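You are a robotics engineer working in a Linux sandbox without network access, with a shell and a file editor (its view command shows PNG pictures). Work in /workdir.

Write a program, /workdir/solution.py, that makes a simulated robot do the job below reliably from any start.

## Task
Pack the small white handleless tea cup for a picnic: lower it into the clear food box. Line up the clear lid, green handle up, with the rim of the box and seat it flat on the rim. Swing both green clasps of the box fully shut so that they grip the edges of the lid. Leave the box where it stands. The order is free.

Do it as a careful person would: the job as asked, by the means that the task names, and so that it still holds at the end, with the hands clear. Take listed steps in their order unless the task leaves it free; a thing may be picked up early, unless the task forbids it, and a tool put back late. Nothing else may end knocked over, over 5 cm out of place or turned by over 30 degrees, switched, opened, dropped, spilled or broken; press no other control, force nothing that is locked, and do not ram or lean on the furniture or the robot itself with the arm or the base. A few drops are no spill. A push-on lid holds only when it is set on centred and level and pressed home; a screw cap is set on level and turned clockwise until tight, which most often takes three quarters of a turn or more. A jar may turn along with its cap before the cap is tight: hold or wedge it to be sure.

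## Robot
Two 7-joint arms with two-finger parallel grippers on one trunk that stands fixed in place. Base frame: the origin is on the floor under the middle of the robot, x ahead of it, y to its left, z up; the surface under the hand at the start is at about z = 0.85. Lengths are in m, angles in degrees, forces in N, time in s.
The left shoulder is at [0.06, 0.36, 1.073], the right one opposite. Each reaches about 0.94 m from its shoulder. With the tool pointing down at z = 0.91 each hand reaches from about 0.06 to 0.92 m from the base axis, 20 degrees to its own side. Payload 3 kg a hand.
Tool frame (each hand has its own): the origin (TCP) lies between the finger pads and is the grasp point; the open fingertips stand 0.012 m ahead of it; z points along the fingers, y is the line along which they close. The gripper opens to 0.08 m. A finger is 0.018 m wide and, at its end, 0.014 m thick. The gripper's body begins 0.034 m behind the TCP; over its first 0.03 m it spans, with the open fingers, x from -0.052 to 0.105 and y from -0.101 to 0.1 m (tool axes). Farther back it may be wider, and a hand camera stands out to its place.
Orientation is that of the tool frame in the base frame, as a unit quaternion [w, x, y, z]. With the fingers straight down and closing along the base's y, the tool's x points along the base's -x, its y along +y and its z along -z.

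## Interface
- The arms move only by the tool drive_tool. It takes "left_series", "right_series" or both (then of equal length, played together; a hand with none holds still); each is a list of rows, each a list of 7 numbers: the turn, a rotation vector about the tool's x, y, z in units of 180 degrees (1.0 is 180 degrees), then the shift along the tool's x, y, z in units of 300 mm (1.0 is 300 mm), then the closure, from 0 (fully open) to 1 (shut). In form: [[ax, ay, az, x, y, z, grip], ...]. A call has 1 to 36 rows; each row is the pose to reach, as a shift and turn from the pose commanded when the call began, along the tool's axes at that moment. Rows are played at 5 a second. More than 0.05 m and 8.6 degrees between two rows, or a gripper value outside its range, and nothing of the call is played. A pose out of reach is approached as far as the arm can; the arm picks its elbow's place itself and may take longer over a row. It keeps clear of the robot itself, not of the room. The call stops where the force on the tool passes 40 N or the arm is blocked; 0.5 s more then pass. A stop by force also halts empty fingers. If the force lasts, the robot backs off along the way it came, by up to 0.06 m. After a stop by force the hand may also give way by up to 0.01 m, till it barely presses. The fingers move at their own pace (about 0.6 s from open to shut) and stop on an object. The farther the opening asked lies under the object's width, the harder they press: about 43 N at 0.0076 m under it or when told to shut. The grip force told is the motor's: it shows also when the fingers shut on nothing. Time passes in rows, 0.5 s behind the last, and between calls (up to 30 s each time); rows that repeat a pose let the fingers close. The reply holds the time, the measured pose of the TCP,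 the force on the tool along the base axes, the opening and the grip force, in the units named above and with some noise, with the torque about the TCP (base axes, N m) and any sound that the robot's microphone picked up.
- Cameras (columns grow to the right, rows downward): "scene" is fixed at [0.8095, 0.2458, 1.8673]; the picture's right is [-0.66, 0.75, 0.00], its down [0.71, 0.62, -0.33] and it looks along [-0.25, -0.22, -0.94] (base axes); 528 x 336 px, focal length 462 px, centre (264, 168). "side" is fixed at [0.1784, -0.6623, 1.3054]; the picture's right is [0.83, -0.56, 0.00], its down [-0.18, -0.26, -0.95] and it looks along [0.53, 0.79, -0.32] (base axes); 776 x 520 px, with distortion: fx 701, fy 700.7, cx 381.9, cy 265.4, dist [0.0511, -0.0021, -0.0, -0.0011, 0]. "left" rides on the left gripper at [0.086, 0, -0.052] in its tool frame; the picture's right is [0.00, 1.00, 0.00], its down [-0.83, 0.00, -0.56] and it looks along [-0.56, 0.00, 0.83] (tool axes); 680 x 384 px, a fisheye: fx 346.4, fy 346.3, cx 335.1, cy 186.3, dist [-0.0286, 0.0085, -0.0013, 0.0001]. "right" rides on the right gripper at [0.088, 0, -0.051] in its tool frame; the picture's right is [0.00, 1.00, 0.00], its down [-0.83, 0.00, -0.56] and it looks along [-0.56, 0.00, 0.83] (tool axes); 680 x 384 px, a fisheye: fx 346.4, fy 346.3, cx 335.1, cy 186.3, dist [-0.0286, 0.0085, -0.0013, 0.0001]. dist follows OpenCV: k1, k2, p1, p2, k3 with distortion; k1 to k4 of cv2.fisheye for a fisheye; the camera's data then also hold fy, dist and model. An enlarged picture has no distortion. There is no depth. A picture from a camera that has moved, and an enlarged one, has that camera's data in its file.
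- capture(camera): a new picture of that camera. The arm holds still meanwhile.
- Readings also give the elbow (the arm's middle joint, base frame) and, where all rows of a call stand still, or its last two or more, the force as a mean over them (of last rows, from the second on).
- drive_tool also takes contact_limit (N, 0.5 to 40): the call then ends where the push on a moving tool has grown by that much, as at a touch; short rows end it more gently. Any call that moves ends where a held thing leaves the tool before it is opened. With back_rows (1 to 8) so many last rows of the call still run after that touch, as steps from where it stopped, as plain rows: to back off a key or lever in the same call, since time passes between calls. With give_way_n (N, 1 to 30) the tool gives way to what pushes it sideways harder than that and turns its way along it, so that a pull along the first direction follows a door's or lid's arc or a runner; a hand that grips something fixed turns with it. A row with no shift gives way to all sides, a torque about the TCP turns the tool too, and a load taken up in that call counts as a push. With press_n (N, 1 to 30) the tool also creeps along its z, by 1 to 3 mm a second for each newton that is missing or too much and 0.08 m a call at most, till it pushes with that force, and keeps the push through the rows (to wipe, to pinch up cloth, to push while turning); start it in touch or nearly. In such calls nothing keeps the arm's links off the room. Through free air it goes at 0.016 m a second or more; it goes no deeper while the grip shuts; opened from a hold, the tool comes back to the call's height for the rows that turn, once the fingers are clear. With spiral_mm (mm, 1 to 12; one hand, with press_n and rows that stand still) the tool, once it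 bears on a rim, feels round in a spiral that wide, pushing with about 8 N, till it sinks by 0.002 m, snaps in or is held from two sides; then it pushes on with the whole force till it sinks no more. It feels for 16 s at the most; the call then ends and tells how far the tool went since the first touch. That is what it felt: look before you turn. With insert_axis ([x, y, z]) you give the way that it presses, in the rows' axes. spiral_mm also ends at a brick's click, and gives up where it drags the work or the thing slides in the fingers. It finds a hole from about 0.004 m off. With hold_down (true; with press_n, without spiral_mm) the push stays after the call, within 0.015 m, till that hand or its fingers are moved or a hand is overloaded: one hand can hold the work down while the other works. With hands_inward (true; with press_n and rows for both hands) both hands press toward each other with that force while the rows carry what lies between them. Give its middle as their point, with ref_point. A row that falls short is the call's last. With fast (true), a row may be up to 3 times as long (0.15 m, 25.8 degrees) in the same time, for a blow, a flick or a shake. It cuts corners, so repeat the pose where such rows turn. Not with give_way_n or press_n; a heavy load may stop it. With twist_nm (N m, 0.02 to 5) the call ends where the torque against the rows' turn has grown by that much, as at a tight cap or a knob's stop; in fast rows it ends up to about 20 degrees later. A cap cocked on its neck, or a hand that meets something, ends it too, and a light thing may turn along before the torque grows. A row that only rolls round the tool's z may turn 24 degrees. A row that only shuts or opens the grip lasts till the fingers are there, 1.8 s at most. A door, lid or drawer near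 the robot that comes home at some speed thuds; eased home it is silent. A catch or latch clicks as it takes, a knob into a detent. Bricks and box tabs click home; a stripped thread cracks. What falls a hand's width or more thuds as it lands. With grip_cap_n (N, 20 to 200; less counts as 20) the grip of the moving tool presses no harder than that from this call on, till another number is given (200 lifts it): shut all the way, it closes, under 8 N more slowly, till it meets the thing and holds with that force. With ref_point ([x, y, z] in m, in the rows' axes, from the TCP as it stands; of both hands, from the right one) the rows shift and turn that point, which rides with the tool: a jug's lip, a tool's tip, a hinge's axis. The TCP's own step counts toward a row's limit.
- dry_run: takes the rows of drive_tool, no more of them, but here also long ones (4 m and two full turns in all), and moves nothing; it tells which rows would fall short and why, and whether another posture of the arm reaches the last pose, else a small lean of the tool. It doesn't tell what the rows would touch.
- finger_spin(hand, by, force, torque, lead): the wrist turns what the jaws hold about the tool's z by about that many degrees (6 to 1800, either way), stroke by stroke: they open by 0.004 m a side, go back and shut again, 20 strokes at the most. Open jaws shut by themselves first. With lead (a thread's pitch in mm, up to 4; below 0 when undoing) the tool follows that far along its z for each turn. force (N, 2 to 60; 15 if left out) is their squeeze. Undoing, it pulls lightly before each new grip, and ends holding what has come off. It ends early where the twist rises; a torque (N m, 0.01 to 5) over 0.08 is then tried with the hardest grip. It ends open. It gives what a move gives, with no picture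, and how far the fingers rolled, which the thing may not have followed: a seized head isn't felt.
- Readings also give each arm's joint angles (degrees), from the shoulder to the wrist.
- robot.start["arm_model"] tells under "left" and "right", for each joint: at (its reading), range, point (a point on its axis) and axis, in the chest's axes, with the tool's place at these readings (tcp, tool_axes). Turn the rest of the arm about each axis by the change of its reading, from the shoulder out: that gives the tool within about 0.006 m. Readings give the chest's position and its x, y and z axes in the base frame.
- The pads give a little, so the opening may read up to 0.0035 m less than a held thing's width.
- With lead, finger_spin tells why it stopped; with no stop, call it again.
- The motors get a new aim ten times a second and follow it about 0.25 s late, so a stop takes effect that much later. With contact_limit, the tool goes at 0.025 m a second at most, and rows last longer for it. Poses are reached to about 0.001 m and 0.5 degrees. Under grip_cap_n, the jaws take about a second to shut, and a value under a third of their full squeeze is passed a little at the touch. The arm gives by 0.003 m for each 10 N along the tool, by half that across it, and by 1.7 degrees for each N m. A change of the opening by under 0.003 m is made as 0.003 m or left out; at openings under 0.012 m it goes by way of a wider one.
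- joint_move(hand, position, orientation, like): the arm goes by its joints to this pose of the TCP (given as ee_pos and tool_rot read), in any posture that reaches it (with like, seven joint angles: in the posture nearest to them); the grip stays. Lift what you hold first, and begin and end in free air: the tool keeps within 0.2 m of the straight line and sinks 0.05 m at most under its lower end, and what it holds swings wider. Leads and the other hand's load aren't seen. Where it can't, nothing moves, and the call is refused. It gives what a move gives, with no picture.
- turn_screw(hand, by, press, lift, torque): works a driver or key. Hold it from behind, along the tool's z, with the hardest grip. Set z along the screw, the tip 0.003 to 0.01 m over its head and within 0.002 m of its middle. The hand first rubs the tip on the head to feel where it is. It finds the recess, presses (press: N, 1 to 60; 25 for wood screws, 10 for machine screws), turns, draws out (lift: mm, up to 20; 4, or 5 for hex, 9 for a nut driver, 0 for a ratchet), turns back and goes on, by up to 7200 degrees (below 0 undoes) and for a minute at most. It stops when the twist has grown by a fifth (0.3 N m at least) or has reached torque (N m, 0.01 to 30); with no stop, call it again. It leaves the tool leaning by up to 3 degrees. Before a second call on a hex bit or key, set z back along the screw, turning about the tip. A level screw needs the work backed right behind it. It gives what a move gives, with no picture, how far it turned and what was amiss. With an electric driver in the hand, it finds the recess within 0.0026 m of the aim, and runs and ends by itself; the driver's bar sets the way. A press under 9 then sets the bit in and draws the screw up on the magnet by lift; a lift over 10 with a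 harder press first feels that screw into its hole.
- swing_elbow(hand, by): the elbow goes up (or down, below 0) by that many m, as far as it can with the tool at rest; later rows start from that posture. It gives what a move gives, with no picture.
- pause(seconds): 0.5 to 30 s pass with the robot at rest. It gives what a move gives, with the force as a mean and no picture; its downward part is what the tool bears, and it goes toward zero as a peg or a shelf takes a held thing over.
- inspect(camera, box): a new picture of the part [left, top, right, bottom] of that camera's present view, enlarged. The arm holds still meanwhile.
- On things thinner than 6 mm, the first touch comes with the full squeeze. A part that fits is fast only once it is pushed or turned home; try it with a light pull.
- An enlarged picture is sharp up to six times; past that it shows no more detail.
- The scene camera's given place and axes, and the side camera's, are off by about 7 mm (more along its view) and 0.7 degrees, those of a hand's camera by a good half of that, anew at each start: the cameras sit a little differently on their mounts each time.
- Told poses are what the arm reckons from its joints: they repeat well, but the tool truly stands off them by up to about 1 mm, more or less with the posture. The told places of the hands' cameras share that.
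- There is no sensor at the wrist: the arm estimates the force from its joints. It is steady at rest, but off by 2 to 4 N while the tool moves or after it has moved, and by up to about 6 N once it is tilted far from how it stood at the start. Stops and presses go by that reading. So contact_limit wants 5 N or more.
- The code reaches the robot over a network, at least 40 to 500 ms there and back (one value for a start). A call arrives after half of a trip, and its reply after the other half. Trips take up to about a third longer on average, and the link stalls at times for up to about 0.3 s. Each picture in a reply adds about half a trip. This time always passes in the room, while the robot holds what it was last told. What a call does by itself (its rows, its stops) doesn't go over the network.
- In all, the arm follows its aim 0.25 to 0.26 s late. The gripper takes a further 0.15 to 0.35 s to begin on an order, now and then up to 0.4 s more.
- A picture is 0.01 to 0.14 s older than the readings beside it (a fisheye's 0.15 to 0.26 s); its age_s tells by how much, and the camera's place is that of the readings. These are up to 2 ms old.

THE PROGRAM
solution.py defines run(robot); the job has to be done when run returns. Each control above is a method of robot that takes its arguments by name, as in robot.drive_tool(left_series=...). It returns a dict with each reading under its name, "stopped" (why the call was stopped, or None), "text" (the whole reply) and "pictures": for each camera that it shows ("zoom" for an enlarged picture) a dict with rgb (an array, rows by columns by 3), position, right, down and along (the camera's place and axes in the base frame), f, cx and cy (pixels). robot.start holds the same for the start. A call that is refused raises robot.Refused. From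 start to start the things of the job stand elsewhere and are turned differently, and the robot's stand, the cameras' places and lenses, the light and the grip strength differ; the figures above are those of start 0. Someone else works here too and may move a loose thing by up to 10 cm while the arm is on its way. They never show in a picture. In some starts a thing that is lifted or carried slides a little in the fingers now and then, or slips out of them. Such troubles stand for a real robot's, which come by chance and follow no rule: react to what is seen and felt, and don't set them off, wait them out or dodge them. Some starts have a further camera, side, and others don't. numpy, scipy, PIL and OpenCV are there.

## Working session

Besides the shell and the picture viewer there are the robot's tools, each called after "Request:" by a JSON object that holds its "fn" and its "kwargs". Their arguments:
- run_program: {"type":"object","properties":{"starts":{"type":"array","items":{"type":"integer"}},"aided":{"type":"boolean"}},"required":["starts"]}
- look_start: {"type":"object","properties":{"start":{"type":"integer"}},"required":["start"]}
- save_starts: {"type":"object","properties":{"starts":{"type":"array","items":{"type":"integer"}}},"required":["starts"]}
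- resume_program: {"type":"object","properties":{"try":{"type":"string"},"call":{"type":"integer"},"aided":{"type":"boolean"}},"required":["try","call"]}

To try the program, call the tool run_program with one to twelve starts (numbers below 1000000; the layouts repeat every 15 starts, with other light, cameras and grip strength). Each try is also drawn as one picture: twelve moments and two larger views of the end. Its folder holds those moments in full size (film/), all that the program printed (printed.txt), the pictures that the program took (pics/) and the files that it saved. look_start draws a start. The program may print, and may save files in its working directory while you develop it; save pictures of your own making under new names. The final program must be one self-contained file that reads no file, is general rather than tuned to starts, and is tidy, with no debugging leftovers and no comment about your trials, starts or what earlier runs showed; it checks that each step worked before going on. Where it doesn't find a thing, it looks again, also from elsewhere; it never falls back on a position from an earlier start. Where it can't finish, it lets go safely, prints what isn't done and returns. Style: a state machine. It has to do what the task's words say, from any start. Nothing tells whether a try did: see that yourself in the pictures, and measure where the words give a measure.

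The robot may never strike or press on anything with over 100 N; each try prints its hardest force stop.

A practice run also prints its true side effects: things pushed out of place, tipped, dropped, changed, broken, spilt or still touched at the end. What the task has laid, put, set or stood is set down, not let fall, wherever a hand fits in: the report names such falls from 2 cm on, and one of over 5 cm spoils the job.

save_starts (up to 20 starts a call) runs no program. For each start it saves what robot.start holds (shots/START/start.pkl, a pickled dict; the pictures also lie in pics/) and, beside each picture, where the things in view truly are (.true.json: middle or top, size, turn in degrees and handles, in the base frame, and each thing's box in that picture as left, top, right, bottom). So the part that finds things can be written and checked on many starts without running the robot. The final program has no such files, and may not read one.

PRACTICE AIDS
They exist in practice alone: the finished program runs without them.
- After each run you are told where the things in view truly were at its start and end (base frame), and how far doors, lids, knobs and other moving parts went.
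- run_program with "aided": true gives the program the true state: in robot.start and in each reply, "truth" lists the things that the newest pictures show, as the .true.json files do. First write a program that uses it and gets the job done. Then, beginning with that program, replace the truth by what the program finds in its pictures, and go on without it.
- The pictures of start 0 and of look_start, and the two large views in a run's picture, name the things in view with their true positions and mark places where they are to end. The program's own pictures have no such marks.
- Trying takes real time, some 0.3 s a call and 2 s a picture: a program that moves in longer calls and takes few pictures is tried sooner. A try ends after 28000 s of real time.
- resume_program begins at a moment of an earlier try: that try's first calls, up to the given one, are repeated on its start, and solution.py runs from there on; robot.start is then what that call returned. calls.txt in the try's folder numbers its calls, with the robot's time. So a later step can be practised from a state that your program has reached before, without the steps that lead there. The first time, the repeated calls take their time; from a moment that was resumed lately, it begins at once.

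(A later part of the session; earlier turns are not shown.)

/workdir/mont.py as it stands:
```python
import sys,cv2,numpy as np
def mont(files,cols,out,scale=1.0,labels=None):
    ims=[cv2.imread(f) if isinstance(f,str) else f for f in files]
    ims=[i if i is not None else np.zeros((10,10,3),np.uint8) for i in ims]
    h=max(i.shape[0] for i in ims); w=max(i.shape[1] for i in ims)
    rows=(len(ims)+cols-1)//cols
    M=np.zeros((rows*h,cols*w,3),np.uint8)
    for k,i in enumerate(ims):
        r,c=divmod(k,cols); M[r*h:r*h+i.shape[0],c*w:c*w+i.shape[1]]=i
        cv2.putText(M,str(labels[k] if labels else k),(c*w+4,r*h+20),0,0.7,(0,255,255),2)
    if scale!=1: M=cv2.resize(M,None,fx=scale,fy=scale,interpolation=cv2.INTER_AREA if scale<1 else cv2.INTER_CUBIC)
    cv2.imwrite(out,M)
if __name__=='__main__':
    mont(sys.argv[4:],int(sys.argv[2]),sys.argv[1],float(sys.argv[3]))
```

View /tmp/m.png

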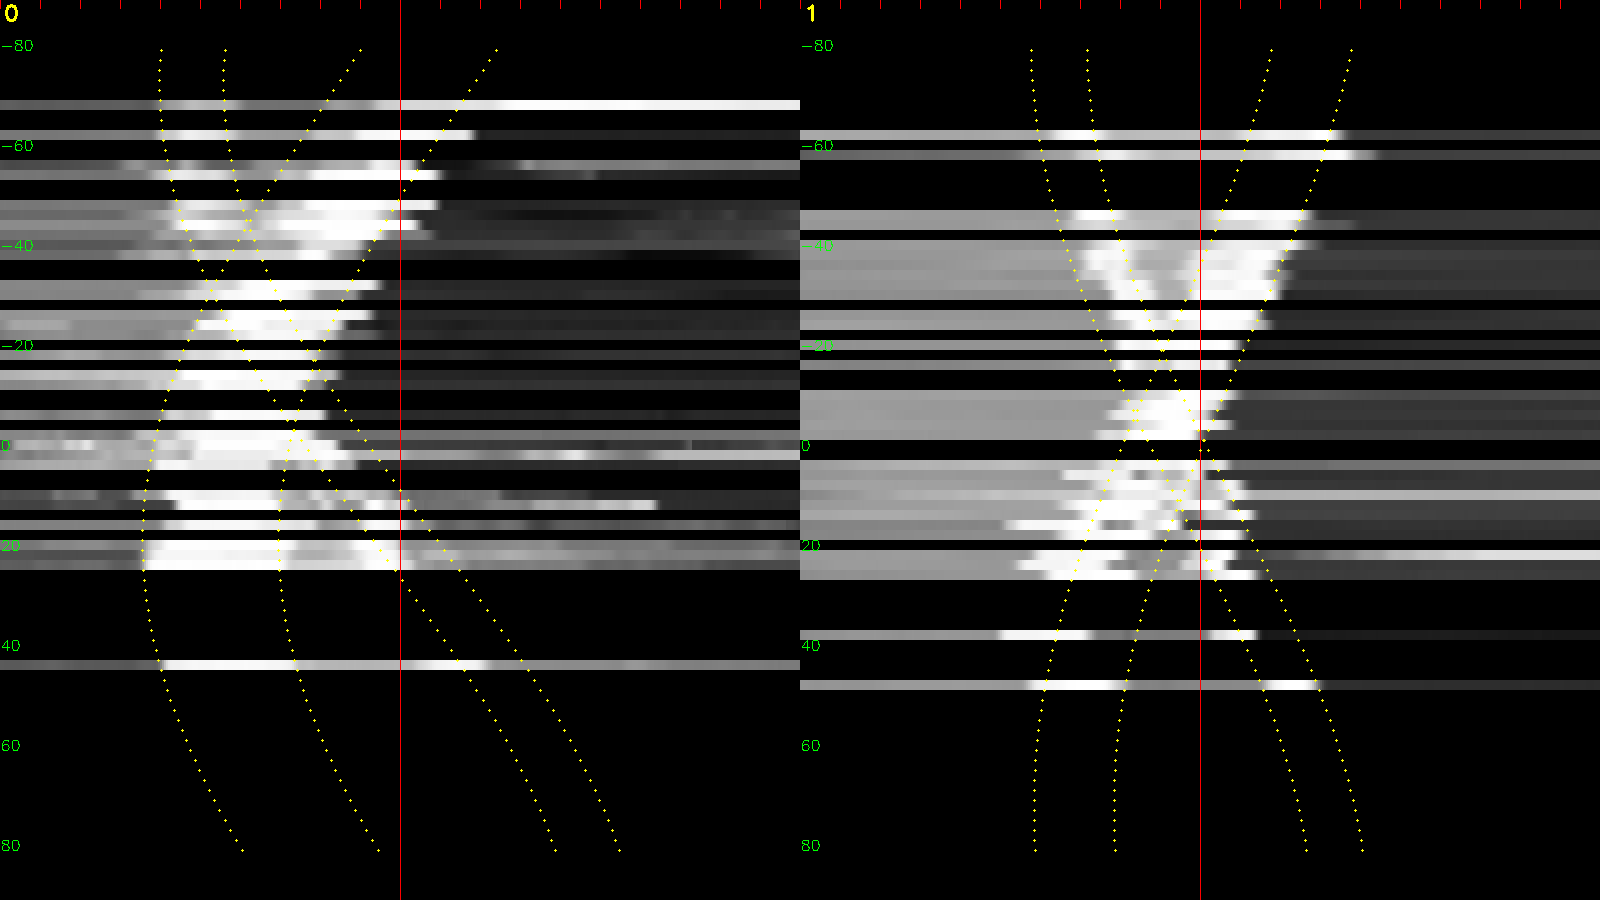

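```bash
cd /workdir; ls; ls dev runs; cat dev/p0_geom.py; cat dev/p1_vis.py
```

```text
dev
mont.py
pics
runs
shots
solution.py
start0
tab.py
dev:
base.py
cal1.py
e1.py
e2.py
e3.py
e4.py
e5.py
e6.py
p0_geom.py
p1_vis.py
v1.py

runs:
002_start4
003_start1
004_start4
005_start4
006_start4
007_start4
008_start4
009_start4
010_start4
011_start1
011_start8
import cv2
import numpy as np
from scipy.optimize import least_squares
from scipy.spatial.transform import Rotation

X, Y, Z = np.eye(3)


# ---------------------------------------------------------------- geometry

def unit(v):
    return v / (np.linalg.norm(v, axis=-1, keepdims=True) + 1e-12)


def turn(vector):
    """Rotation matrix of a rotation vector given in degrees."""
    return Rotation.from_rotvec(np.radians(vector)).as_matrix()


def wrap(angle, period=360.0):
    return (angle + period / 2) % period - period / 2


def bearing(v):
    return float(np.degrees(np.arctan2(v[1], v[0])))


def heading(angle):
    return turn(Z * angle)[:, 0]


class Pose:
    """A rigid placement: rotation matrix R and position p."""

    def __init__(self, R, p):
        self.R, self.p = np.array(R, float), np.array(p, float)

    @staticmethod
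    def level(p, yaw=0.0):
        return Pose(turn(Z * yaw), p)

    def __call__(self, points):
        return np.asarray(points) @ self.R.T + self.p

    def __matmul__(self, other):
        return Pose(self.R @ other.R, self(other.p))

    def inverse(self):
        return Pose(self.R.T, -self.R.T @ self.p)

    def shifted(self, shift):
        return Pose(self.R, self.p + shift)

    def nudged(self, step):
        """Shifted by step[:3] (m) and turned about its own origin by step[3:] (rad)."""
        return Pose(Rotation.from_rotvec(step[3:]).as_matrix() @ self.R, self.p + step[:3])

    @property
    def yaw(self):
        return bearing(self.R[:, 0])

    @property
    def tilt(self):
        return float(np.degrees(np.arccos(np.clip(self.R[2, 2], -1, 1))))


# ---------------------------------------------------------------- pictures

class View:
    """A picture of a hand's fisheye camera; mount corrects the camera's told place."""

    def __init__(self, picture, mount):
        axes = np.c_[picture["right"], picture["down"], picture["along"]]
        self.told = Pose(Rotation.from_matrix(axes).as_matrix(), picture["position"])
        self.pose = self.told @ mount
        self.focal = np.array([picture["f"], picture.get("fy", picture["f"])])
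        self.centre = np.array([picture["cx"], picture["cy"]]) - 0.5
        self.dist = picture["dist"]
        self.rgb = picture["rgb"].astype(np.float32)
        red, green, blue = cv2.split(cv2.GaussianBlur(self.rgb, (0, 0), 0.8))
        pale = cv2.GaussianBlur(self.rgb.min(axis=2), (0, 0), 0.7)
        self.pale = pale / max(np.percentile(pale, 99), 60.0)
        self.lime = (np.clip(((green - blue) / (green + 10) - 0.25) / 0.3, 0, 1)
                     * np.clip((green / (red + 5) - 1.0) / 0.12, 0, 1))
        self.vivid = np.clip(green - blue, 0, None) / 120.0

    def project(self, points):
        q = self.pose.inverse()(points)
        r = np.hypot(q[..., 0], q[..., 1]) + 1e-12
        angle = np.minimum(np.arctan2(r, q[..., 2]), 1.6)
        bent = angle * np.polyval([*self.dist[::-1], 1.0], angle ** 2)
        return self.centre + self.focal * q[..., :2] * (bent / r)[..., None]

    def sample(self, image, points):
        """The image's values at rows of points; NaN outside the picture."""
        uv = self.project(points).astype(np.float32)
        return cv2.remap(image, uv, None, cv2.INTER_LINEAR,
                         borderMode=cv2.BORDER_CONSTANT, borderValue=(np.nan,) * 3)


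class Outline:
    """Samples along parallel bright bands of a thing, in the thing's own frame.

    points: (samples, bands, 3) band centres; tangents: (samples, 3);
    radii and gains: half width and brightness of each band; channel: the View's image.
    """

    def __init__(self, points, tangents, radii, gains, channel):
        self.points, self.tangents = np.array(points), np.array(tangents)
        self.radii, self.gains, self.channel = np.array(radii), np.array(gains), channel


def rim_outline(bands):
    """The four straight sides of a rim; bands: (inset from the lid's edge, height, radius, gain)."""
    inset, height, radii, gains = np.array(bands).T
    points, tangents = [], []
    for out, along, reach, length in ((X, Y, HALF_LENGTH, HALF_WIDTH), (Y, X, HALF_WIDTH, HALF_LENGTH)):
        straight = length - CORNER - 0.002
        for sign in (1, -1):
            for t in np.linspace(-straight, straight, int(straight / 0.002)):
                points.append(along * t + np.outer(sign * (reach - inset), out) + np.outer(height, Z))
                tangents.append(along)
    return Outline(points, tangents, radii, gains, "pale")


class Match:
    """How well an outline's bands match the picture when slid sideways, sample by sample."""

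    def __init__(self, view, outline, pose, search, hidden=None):
        bands = pose(outline.points) - view.pose.p
        ray, tangent = bands[:, 0], outline.tangents @ pose.R.T
        depth = np.linalg.norm(ray, axis=1)
        side = unit(np.cross(tangent, ray))
        scale = depth[:, None] / np.einsum("nbk,nk->nb", bands, unit(ray))
        offsets = np.einsum("nbk,nk->nb", bands, side) * scale
        pixel = depth / view.focal[0]
        step = max(0.4 * np.median(pixel), 1e-4)
        margin = outline.radii.max() + 3 * pixel.max()
        span = int((np.abs(offsets).max() + margin) / step) + 1
        slack = int(search / step) + 2
        grid = np.arange(-span, span + 1) * step
        blur = (1.3 * pixel + 1e-4)[:, None, None]
        inside = (outline.radii * scale)[..., None] - np.abs(grid - offsets[..., None])
        template = np.diff((outline.gains[:, None] * (1 + np.tanh(inside / blur))).max(axis=1))
        window = ((grid[1:] > offsets.min(axis=1, keepdims=True) - margin)
                  & (grid[1:] < offsets.max(axis=1, keepdims=True) + margin))

        line = np.arange(-span - slack, span + slack + 1) * step
        across = view.pose.p + ray[:, None] + side[:, None] * line[:, None]
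        image = getattr(view, outline.channel)
        slope = np.diff(np.mean([view.sample(image, across + tangent[:, None] * t)
                                 for t in np.linspace(-0.0016, 0.0016, 5)], axis=0))
        windows = np.lib.stride_tricks.sliding_window_view(slope, 2 * span, axis=1)
        self.seen = ~(np.isnan(windows[:, slack]) & window).any(axis=1)
        if hidden is not None:
            self.seen &= ~hidden(view.pose.p + ray)
        windows = np.nan_to_num(windows)
        overlap = np.einsum("nsk,nk->ns", windows, unit(template))
        energy = np.einsum("nsk,nk->ns", windows ** 2, window.astype(float))
        floor = (0.05 ** 2 * step / pixel)[:, None]
        self.curves = overlap / np.sqrt(energy + floor) * self.seen[:, None]
        self.overlap = overlap
        self.shifts = np.arange(-slack, slack + 1) * step
        self.view, self.local = view, outline.points[:, 0]
        self.ray, self.tangent, self.side, self.pixel = ray, tangent, side, pixel
        self.lever = np.c_[side, np.cross(view.pose.p + ray - pose.p, side)]

    def score(self, steps):
        """Summed match for each of some small steps of the pose."""
        index = (steps @ self.lever.T - self.shifts[0]) / (self.shifts[1] - self.shifts[0])
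        index = np.clip(np.rint(index).astype(int), 0, len(self.shifts) - 1)
        return np.clip(self.curves, 0, None)[np.arange(len(self.curves)), index].sum(axis=1)

    def planes(self):
        """The samples that matched: their model points, the normals (camera axes) of the
        planes of sight that hold them, and weights that turn metres into pixels."""
        best = np.argmax(self.overlap * np.clip(self.curves, 0, None), axis=1)
        rows = np.flatnonzero((best > 0) & (best < len(self.shifts) - 1))
        rows = rows[self.curves[rows, best[rows]] > 0.5]
        best = best[rows]
        before, peak, after = (self.overlap[rows, best + k] for k in (-1, 0, 1))
        fine = np.clip(0.5 * (after - before) / np.maximum(2 * peak - before - after, 1e-9), -1, 1)
        shift = self.shifts[best] + fine * (self.shifts[1] - self.shifts[0])
        normal = unit(np.cross(self.tangent[rows], self.ray[rows] + self.side[rows] * shift[:, None]))
        return self.local[rows], normal @ self.view.pose.R, self.curves[rows, best] ** 2 / self.pixel[rows]


def misfit(planes, camera, pose):
    points, normals, weights = planes
    return np.sum(camera.inverse()(pose(points)) * normals, axis=1) * weights
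```

```bash
cd /workdir; cat dev/base.py; cat dev/e2.py; cat dev/e4.py; cat dev/e6.py; cat dev/cal1.py
```

```text
import numpy as np, cv2, pickle
from scipy.spatial.transform import Rotation as Rot

def quat_to_mat(q):
    return Rot.from_quat([q[1], q[2], q[3], q[0]]).as_matrix()
def mat_to_quat(R):
    x,y,z,w=Rot.from_matrix(R).as_quat(); return [w,x,y,z]
def Rz(a): return Rot.from_euler('z',a,degrees=True).as_matrix()
def Ry(a): return Rot.from_euler('y',a,degrees=True).as_matrix()
def Rx(a): return Rot.from_euler('x',a,degrees=True).as_matrix()
DOWN=np.diag([-1.,1,-1])
def down(yaw=0,pitch=0,roll=0): return Rz(yaw)@DOWN@Ry(pitch)@Rx(roll)

class Bot:
    def __init__(s,robot):
        s.r=robot; s.last=robot.start; s.n=0
        s.p={h:np.array(s.last[h+'_ee_pos']) for h in('left','right')}
        s.R={h:quat_to_mat(s.last[h+'_tool_rot']) for h in('left','right')}
        s.g={h:max(0,min(1,1-s.last[h+'_gripper_width']/0.08)) for h in('left','right')}
    def sync(s,h):
        s.p[h]=np.array(s.last[h+'_ee_pos']); s.R[h]=quat_to_mat(s.last[h+'_tool_rot'])
    def row(s,h,p,R,g):
        return [float(v) for v in np.r_[Rot.from_matrix(s.R[h].T@R).as_rotvec()/np.pi, s.R[h].T@(p-s.p[h])/0.3, g]]
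    def play(s,paths,**kw):
        n=max(len(v) for v in paths.values())
        paths={h:v+[v[-1]]*(n-len(v)) for h,v in paths.items()}
        for i in range(0,n,36):
            a={h+'_series':[s.row(h,*x) for x in v[i:i+36]] for h,v in paths.items()}
            s.last=s.r.drive_tool(**a,**kw)
            for h,v in paths.items():
                s.p[h],s.R[h],s.g[h]=v[i:i+36][-1]
            if s.last['stopped']:
                print('STOP',s.last['stopped'])
                for h in paths: s.sync(h)
                break
        return s.last
    def line(s,h,way,step=0.04,turn=8):
        out=[];p0,R0,g0=s.p[h],s.R[h],s.g[h]
        for w in way:
            p,R,g=(list(w)+[None,None])[:3]
            p=p0 if p is None else np.array(p,float); R=R0 if R is None else R; g=g0 if g is None else g
            rv=Rot.from_matrix(R0.T@R).as_rotvec()
            n=int(max(1,np.ceil(np.linalg.norm(p-p0)/step),np.ceil(np.degrees(np.linalg.norm(rv))/turn)))
            for k in range(1,n+1):
                out.append((p0+(p-p0)*k/n,R0@Rot.from_rotvec(rv*k/n).as_matrix(),g))
            p0,R0,g0=p,R,g
        return out
    def go(s,h,p=None,R=None,g=None,step=0.04,turn=8,**kw):
        return s.play({h:s.line(h,[(p,R,g)],step,turn)},**kw)
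    def show(s,tag,h):
        l=s.last
        print(tag,h,'t',l['clock'],'p',l[h+'_ee_pos'],'cmd',np.round(s.p[h],4),'F',l[h+'_ft_force'],'T',l[h+'_ft_torque'],'w',l[h+'_gripper_width'],l[h+'_grip_force'],'q',l[h+'_joint angles'],l['stopped'])
def things(rep,name):
    T=rep.get('truth')
    return [t for t in T if t['name']==name]
def project(c,P):
    P=np.atleast_2d(P)-np.array(c['position'])
    x,y,z=P@np.array(c['right']),P@np.array(c['down']),P@np.array(c['along'])
    fy=c.get('fy',c['f'])
    if c.get('model')=='fisheye':
        r=np.hypot(x,y)+1e-12; th=np.arctan2(r,z); k=c['dist']
        d=th*(1+k[0]*th**2+k[1]*th**4+k[2]*th**6+k[3]*th**8)
        return np.c_[c['cx']+c['f']*d*x/r,c['cy']+fy*d*y/r]
    x,y=x/z,y/z
    if c.get('model')=='radial':
        k1,k2,p1,p2,k3=c['dist']; r2=x*x+y*y; s=1+k1*r2+k2*r2**2+k3*r2**3
        x,y=x*s+2*p1*x*y+p2*(r2+2*x*x),y*s+p1*(r2+2*y*y)+2*p2*x*y
    return np.c_[c['cx']+c['f']*x,c['cy']+fy*y]
def zoom_at(robot,cam,c,P,half):
    uv=project(c,P)[0]; d=np.linalg.norm(np.array(P)-c['position']); k=half*c['f']/d
    H,W=c['rgb'].shape[:2]
    bx=[max(0,uv[0]-k),max(0,uv[1]-k*.75),min(W,uv[0]+k),min(H,uv[1]+k*.75)]
    return robot.inspect(camera=cam,box=[int(round(v)) for v in bx])
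def look_pose(target,yaw,pitch,d,roll=0):
    R=down(yaw,pitch,roll)
    cam=np.array(target)-R@np.array([-0.56,0,0.83])*d
    return cam-R@np.array([0.086,0,-0.052]),R
def wrap(a,m=180): return (a+m/2)%m-m/2
def run(robot):
    b=Bot(robot)
    S=robot.start
    cup=np.array(things(S,'small tea cup')[0]['centre']); bx=things(S,'clear food box')[0]; ld=things(S,'clear box lid')[0]
    B=np.array(bx['centre']); L=np.array(ld['centre'])
    h='left'
    b.go(h,[cup[0],cup[1],1.0],down(70)); print(b.last['text'])
    pass
    b.go(h,[cup[0],cup[1],0.913],step=0.02); b.show('atcup',h)
    pass
    b.go(h,g=1,grip_cap_n=25); b.show('grip',h)
    pass
    b.go(h,[cup[0],cup[1],1.02],step=0.02); b.show('lift',h)
    pass
    b.go(h,[B[0],B[1],1.02],down(wrap(bx['yaw']-30)+30),step=0.03); b.show('over',h)
    pass
    b.go(h,[B[0],B[1],0.925],step=0.02); b.show('low',h)
    b.go(h,[B[0],B[1],0.905],step=0.002,contact_limit=5); b.show('touch',h)
    r=robot.capture(camera=h); print(things(r,'small tea cup'))
    b.go(h,g=0); b.show('open',h)
    b.go(h,[B[0],B[1],1.05],step=0.03)
    r=robot.capture(camera=h); print(things(r,'small tea cup'),things(r,'clear food box'))
    b.go(h,[0.5,0.4,1.15],down(0))
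    h='right'
    ly=wrap(ld['yaw']+90-60)+60; by=wrap(bx['yaw']+90-60)+60
    b.go(h,[L[0],L[1],0.96],down(ly),g=0.5); b.show('overlid',h)
    pass
    b.go(h,[L[0],L[1],0.884],step=0.02); b.show('atlid',h)
    pass
    b.go(h,g=1); b.show('grip',h)
    pass
    b.go(h,[L[0],L[1],1.0],step=0.02); b.show('lift',h)
    r=robot.capture(camera=h); print(things(r,'clear box lid'))
    b.go(h,[B[0],B[1],1.0],down(by),step=0.03); b.show('over',h)
    r=robot.capture(camera=h); print(things(r,'clear box lid'))
    b.go(h,[B[0],B[1],0.975],step=0.01); b.show('low',h)
    r=robot.capture(camera=h); print(things(r,'clear box lid'))
    b.go(h,[B[0],B[1],0.95],step=0.001,contact_limit=6); b.show('touch',h)
    r=robot.capture(camera=h); print(things(r,'clear box lid')); print(b.last['text'])
    b.go(h,g=0.5)
    b.go(h,[B[0],B[1],1.06],step=0.03)
    r=robot.capture(camera=h); print(things(r,'clear box lid'),things(r,'clear food box'))
    b.go(h,[0.5,-0.3,1.15],down(0))
def state(robot,tag,cam='side'):
    r=robot.capture(camera=cam)
    print(tag,'box',[(t['centre'],t['yaw'],t['tilt']) for t in things(r,'clear food box')],'lid',[(t['centre'],t['yaw'],t['tilt']) for t in things(r,'clear box lid')],'clasps',[t['now'] for t in things(r,'green box clasp')],[t['centre'] for t in things(r,'mug')])
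    return r['pictures'][cam]
def clasp(b,robot,B,ang,tilt,side,cam_in,slope):
    a=np.radians(ang); u=np.array([np.cos(a),np.sin(a),0]); Z=np.array([0,0,1.]); v=np.cross(Z,u)
    piv=B+u*0.0865+Z*0.916
    h='left'
    R=down(ang,tilt) if cam_in else down(ang-180,-tilt)
    w=0.05; g=1-w/0.08
    sg=1 if cam_in else -1
    def at(s,z,d=0.005): return piv+u*s+Z*z-R@np.array([0.009*sg,side*(w/2+0.005),d])
    def heel(th): t=np.radians(th+7); return np.array([0.024*np.sin(t),0.024*np.cos(t)])
    s0,z0=heel(100)
    print('z axis',R[:,2],'start',at(s0,z0))
    b.go(h,at(s0+0.006,0.09),R,g=g)
    b.go(h,at(s0+0.006,z0),step=0.01,contact_limit=6); b.show('down',h)
    c=state(robot,'pre'); zoom_at(robot,'side',c,piv+u*0.03+Z*0.015,0.08)
    robot.capture(camera=h)
    ex=0
    for grp in ((100,100,96,93,90),(85,80,75,70),(65,60,55,50),(45,40,35,30),(25,20,15,10),(7,5),(2,0),(-5,),(-10,)):
        way=[]
        for th in grp:
            s,z=heel(th)
            ex=slope*(heel(max(th,60))[1]-z0)
            way.append((at(s-ex,z),R,g))
        b.play({h:way})
        if 'heard' in b.last['text']: print(b.last['text'].splitlines()[-1:],b.last.get('heard'))
        c=state(robot,th)
        if th in (70,10): zoom_at(robot,'side',c,piv+u*0.01+Z*0.015,0.06); robot.capture(camera=h)
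        if 'heard' in b.last['text']: break
    b.go(h,b.p[h]+u*0.005)
    b.go(h,b.p[h]+Z*0.1)
    r=robot.capture(camera=h)
    return np.array(things(r,'clear food box')[0]['centre'])*[1,1,0]
def run(robot):
    b=Bot(robot)
    B=np.array([0.632,0.18,0.0])
    B=clasp(b,robot,B,-3,8,-1,True,0.1)
    B=clasp(b,robot,B,177,15,-1,False,0.1)
def wrap(a,m=180): return (a+m/2)%m-m/2
def run(robot):
    b=Bot(robot); S=robot.start; log=[]
    cup=np.array(things(S,'small tea cup')[0]['centre']); bx=things(S,'clear food box')[0]; ld=things(S,'clear box lid')[0]
    B=np.array(bx['centre']); L=np.array(ld['centre']); B[2]=0.93; L[2]=0.86
    r=robot.dry_run(left_series=[b.row('left',np.array([0.9,0,1.0]),down(0),0),b.row('left',np.array([0.6,0.2,1.0]),down(170),0),b.row('left',np.array([0.6,-0.3,1.15]),down(170),0)]); print(r)
    r=robot.dry_run(left_series=[b.row('left',np.array([0.6,0.2,1.0]),down(30),0)]); print(r)
    def snap(h,tag,zooms=()):
        r=robot.capture(camera=h); c=r['pictures'][h]
        log.append(dict(h=h,tag=tag,c=c,p=b.last[h+'_ee_pos'],q=b.last[h+'_tool_rot'],w=b.last[h+'_gripper_width'],truth=r['truth'],cmd=(b.p[h],b.R[h])))
        for P in zooms:
            z=zoom_at(robot,h,c,P,0.03)['pictures']['zoom']
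            log.append(dict(h=h,tag=tag+'z',c=z,p=b.last[h+'_ee_pos'],q=b.last[h+'_tool_rot'],truth=r['truth']))
    def corner(C,yaw,i,j): return C+Rz(yaw)@np.array([0.05*i,0.07*j,0])
    b.go('right',[0.5,-0.35,1.2])
    for yaw,pitch,d,roll in ((0,0,0.27,0),(-70,0,0.22,0),(-30,-25,0.22,0),(10,0,0.22,25),(60,0,0.22,0),(0,15,0.2,0)):
        b.go('left',*look_pose(B,yaw,pitch,d,roll)); b.show('L','left'); snap('left','box',[corner(B,bx['yaw'],1,1),corner(B,bx['yaw'],-1,-1)] if ZOOM else ())
    for yaw,pitch,d in ((0,0,0.25),(-60,0,0.18)):
        b.go('left',*look_pose(cup,yaw,pitch,d)); snap('left','cup')
    b.go('left',[0.5,0.4,1.2],down())
    for yaw,pitch,d,roll in ((0,0,0.29,0),(70,0,0.25,0),(30,-25,0.25,0),(-10,0,0.25,-25),(-60,0,0.25,0),(0,15,0.22,0)):
        b.go('right',*look_pose(L,yaw,pitch,d,roll)); b.show('R','right'); snap('right','lid',[corner(L,ld['yaw'],1,1),corner(L,ld['yaw'],-1,-1)] if ZOOM else ())
    b.go('right',b.p['right']+[0,0,0.08])
    for yaw,pitch,d,roll in ((30,0,0.27,0),(90,0,0.22,0),(30,-25,0.22,0),(-20,0,0.22,-20)):
        b.go('right',*look_pose(B,yaw,pitch,d,roll)); b.show('R','right'); snap('right','box')
    pickle.dump(log,open('log.pkl','wb'))
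ZOOM=True
import pickle,sys
sys.path.insert(0,'/workdir')
exec(open('dev/p0_geom.py').read())
HALF_LENGTH,HALF_WIDTH,CORNER=0.084,0.062,0.018
exec(open('dev/p1_vis.py').read())
from mont import mont
I=Pose(np.eye(3),np.zeros(3))
class ZView(View):
    def __init__(s,p,m):
        s.fish=p.get('model')=='fisheye'
        View.__init__(s,dict(p,dist=p.get('dist',[0,0,0,0])),m)
    def project(s,P):
        if s.fish: return View.project(s,P)
        q=s.pose.inverse()(P); return s.centre+s.focal*q[...,:2]/np.maximum(q[...,2:],1e-3)
def truth_pose(T,name):
    t=[t for t in T if t['name']==name][0]
    return Pose.level([*t['centre'][:2],t['foot_top_z'][0]],t['yaw']+90)
def grid(*ax): return np.stack(np.meshgrid(*ax,indexing='ij'),-1).reshape(-1,len(ax))
def single(v,outs,pose):
    ms=[Match(v,o,pose,0.012) for o in outs]
    r=np.arange(-0.008,0.0081,0.001)
    G=grid(r,r,r,[0],[0],np.radians([-1,0,1]))
    pose=pose.nudged(G[np.argmax(sum(m.score(G) for m in ms))])
    for s in (0.002,0.001):
        pl=[Match(v,o,pose,s).planes() for o in outs]
        x=least_squares(lambda x:np.r_[np.concatenate([misfit(p,v.pose,pose.nudged(x)) for p in pl]),x/0.02],np.zeros(6),loss='cauchy',f_scale=0.5).x
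        pose=pose.nudged(x)
    return pose,pl
def bundle(vs,outs,pose,fixz=True):
    pls=[single(v,outs,pose)[1] for v in vs]
    x=np.zeros(12)
    for it in range(3):
        def f(x):
            M=I.nudged(x[:6]); P=pose.nudged(x[6:]*[1,1,0 if fixz else 1,0,0,1])
            return np.r_[np.concatenate([misfit(p,v.told@M,P) for v,pl in zip(vs,pls) for p in pl]),x/0.05]
        r=least_squares(f,x,loss='cauchy',f_scale=0.7,x_scale=0.001); x=r.x
        M=I.nudged(x[:6]); P=pose.nudged(x[6:]*[1,1,0 if fixz else 1,0,0,1])
        for v in vs: v.pose=v.told@M
        pls=[[Match(v,o,P,0.0015).planes() for o in outs] for v in vs]
    print('mount mm',np.round(x[:3]*1e3,2),'deg',np.round(np.degrees(x[3:6]),2),'pose',np.round(x[6:9]*1e3,2),np.round(np.degrees(x[11]),2),'rms',np.round(np.median(np.abs(r.fun)),3),len(r.fun))
    return M,P
BOX=[(0.0045,0.0815,0.0017,1),(0.0015,0.075,0.0008,0.8)]
LID=[(0.001,0.007,0.001,1),(0.0005,0.0005,0.0007,0.9)]
def sino(items,out,ref):
    S=np.zeros((90,400));N=np.zeros((90,400))+1e-6
    for v,P in items:
        pts=P(out.points[:,0]*[1,1,0]); loc=out.points[:,0]
        outw=np.where(out.tangents[:,1:2]>0,X*np.sign(loc[:,:1]),Y*np.sign(loc[:,1:2]))
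        base=out.tangents*np.sum(loc*out.tangents,1)[:,None]+outw*np.where(out.tangents[:,1:2]>0,HALF_LENGTH,HALF_WIDTH)+Z*ref
        pts=P(base); o=outw@P.R.T
        d=v.pose.p-pts; al=np.arctan2(np.sum(d*o,1),d[:,2])
        m=o*np.cos(al)[:,None]-Z*np.sin(al)[:,None]
        xs=(np.arange(400)-200)*5e-5
        val=v.sample(v.pale,pts[:,None]+m[:,None]*xs[:,None])
        for a,row in zip(np.degrees(al),val):
            k=int((a+90)/2); ok=~np.isnan(row)
            if 0<=k<90: S[k,ok]+=row[ok];N[k,ok]+=1
    im=cv2.resize(np.clip(S/N*255,0,255).astype(np.uint8),(800,900),interpolation=cv2.INTER_NEAREST)
    im=cv2.cvtColor(im,cv2.COLOR_GRAY2BGR)
    for k in range(-10,11): cv2.line(im,(400+k*40,0),(400+k*40,8 if k else 900),(0,0,255),1)
    for a in range(-80,81,20): cv2.putText(im,str(a),(0,int((a+90)*5)),0,0.5,(0,255,0))
    return im
def draw(im,bands,ref):
    for ins,h,r,g in bands:
        for a in range(-80,81,2):
            c=-ins*np.cos(np.radians(a))-(h-ref)*np.sin(np.radians(a))
            for e in (c-r,c+r): cv2.circle(im,(int(round(400+e*40000)),int((a+90)*5)),1,(0,255,255),-1)
    return im
if __name__=='__main__':
    items={'box':[],'lid':[]}
    for run in ('011_start1','011_start8'):
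        log=pickle.load(open(f'runs/{run}/log.pkl','rb'))
        for h,tag,name,bands in (('left','box','clear food box',BOX),('right','box','clear food box',BOX),('right','lid','clear box lid',LID)):
            L=[l for l in log if l['h']==h and l['tag']==tag]
            vs=[ZView(l['c'],I) for l in L]
            M,P=bundle(vs,[rim_outline(bands)],truth_pose(L[0]['truth'],name))
            items[tag]+=[(ZView(l['c'],M),P) for l in log if l['h']==h and l['tag']==tag+'z']
    mont([draw(sino(items['box'],rim_outline(BOX),0.08),BOX,0.08),draw(sino(items['lid'],rim_outline(LID),0.004),LID,0.004)],2,'/tmp/m.png')
```

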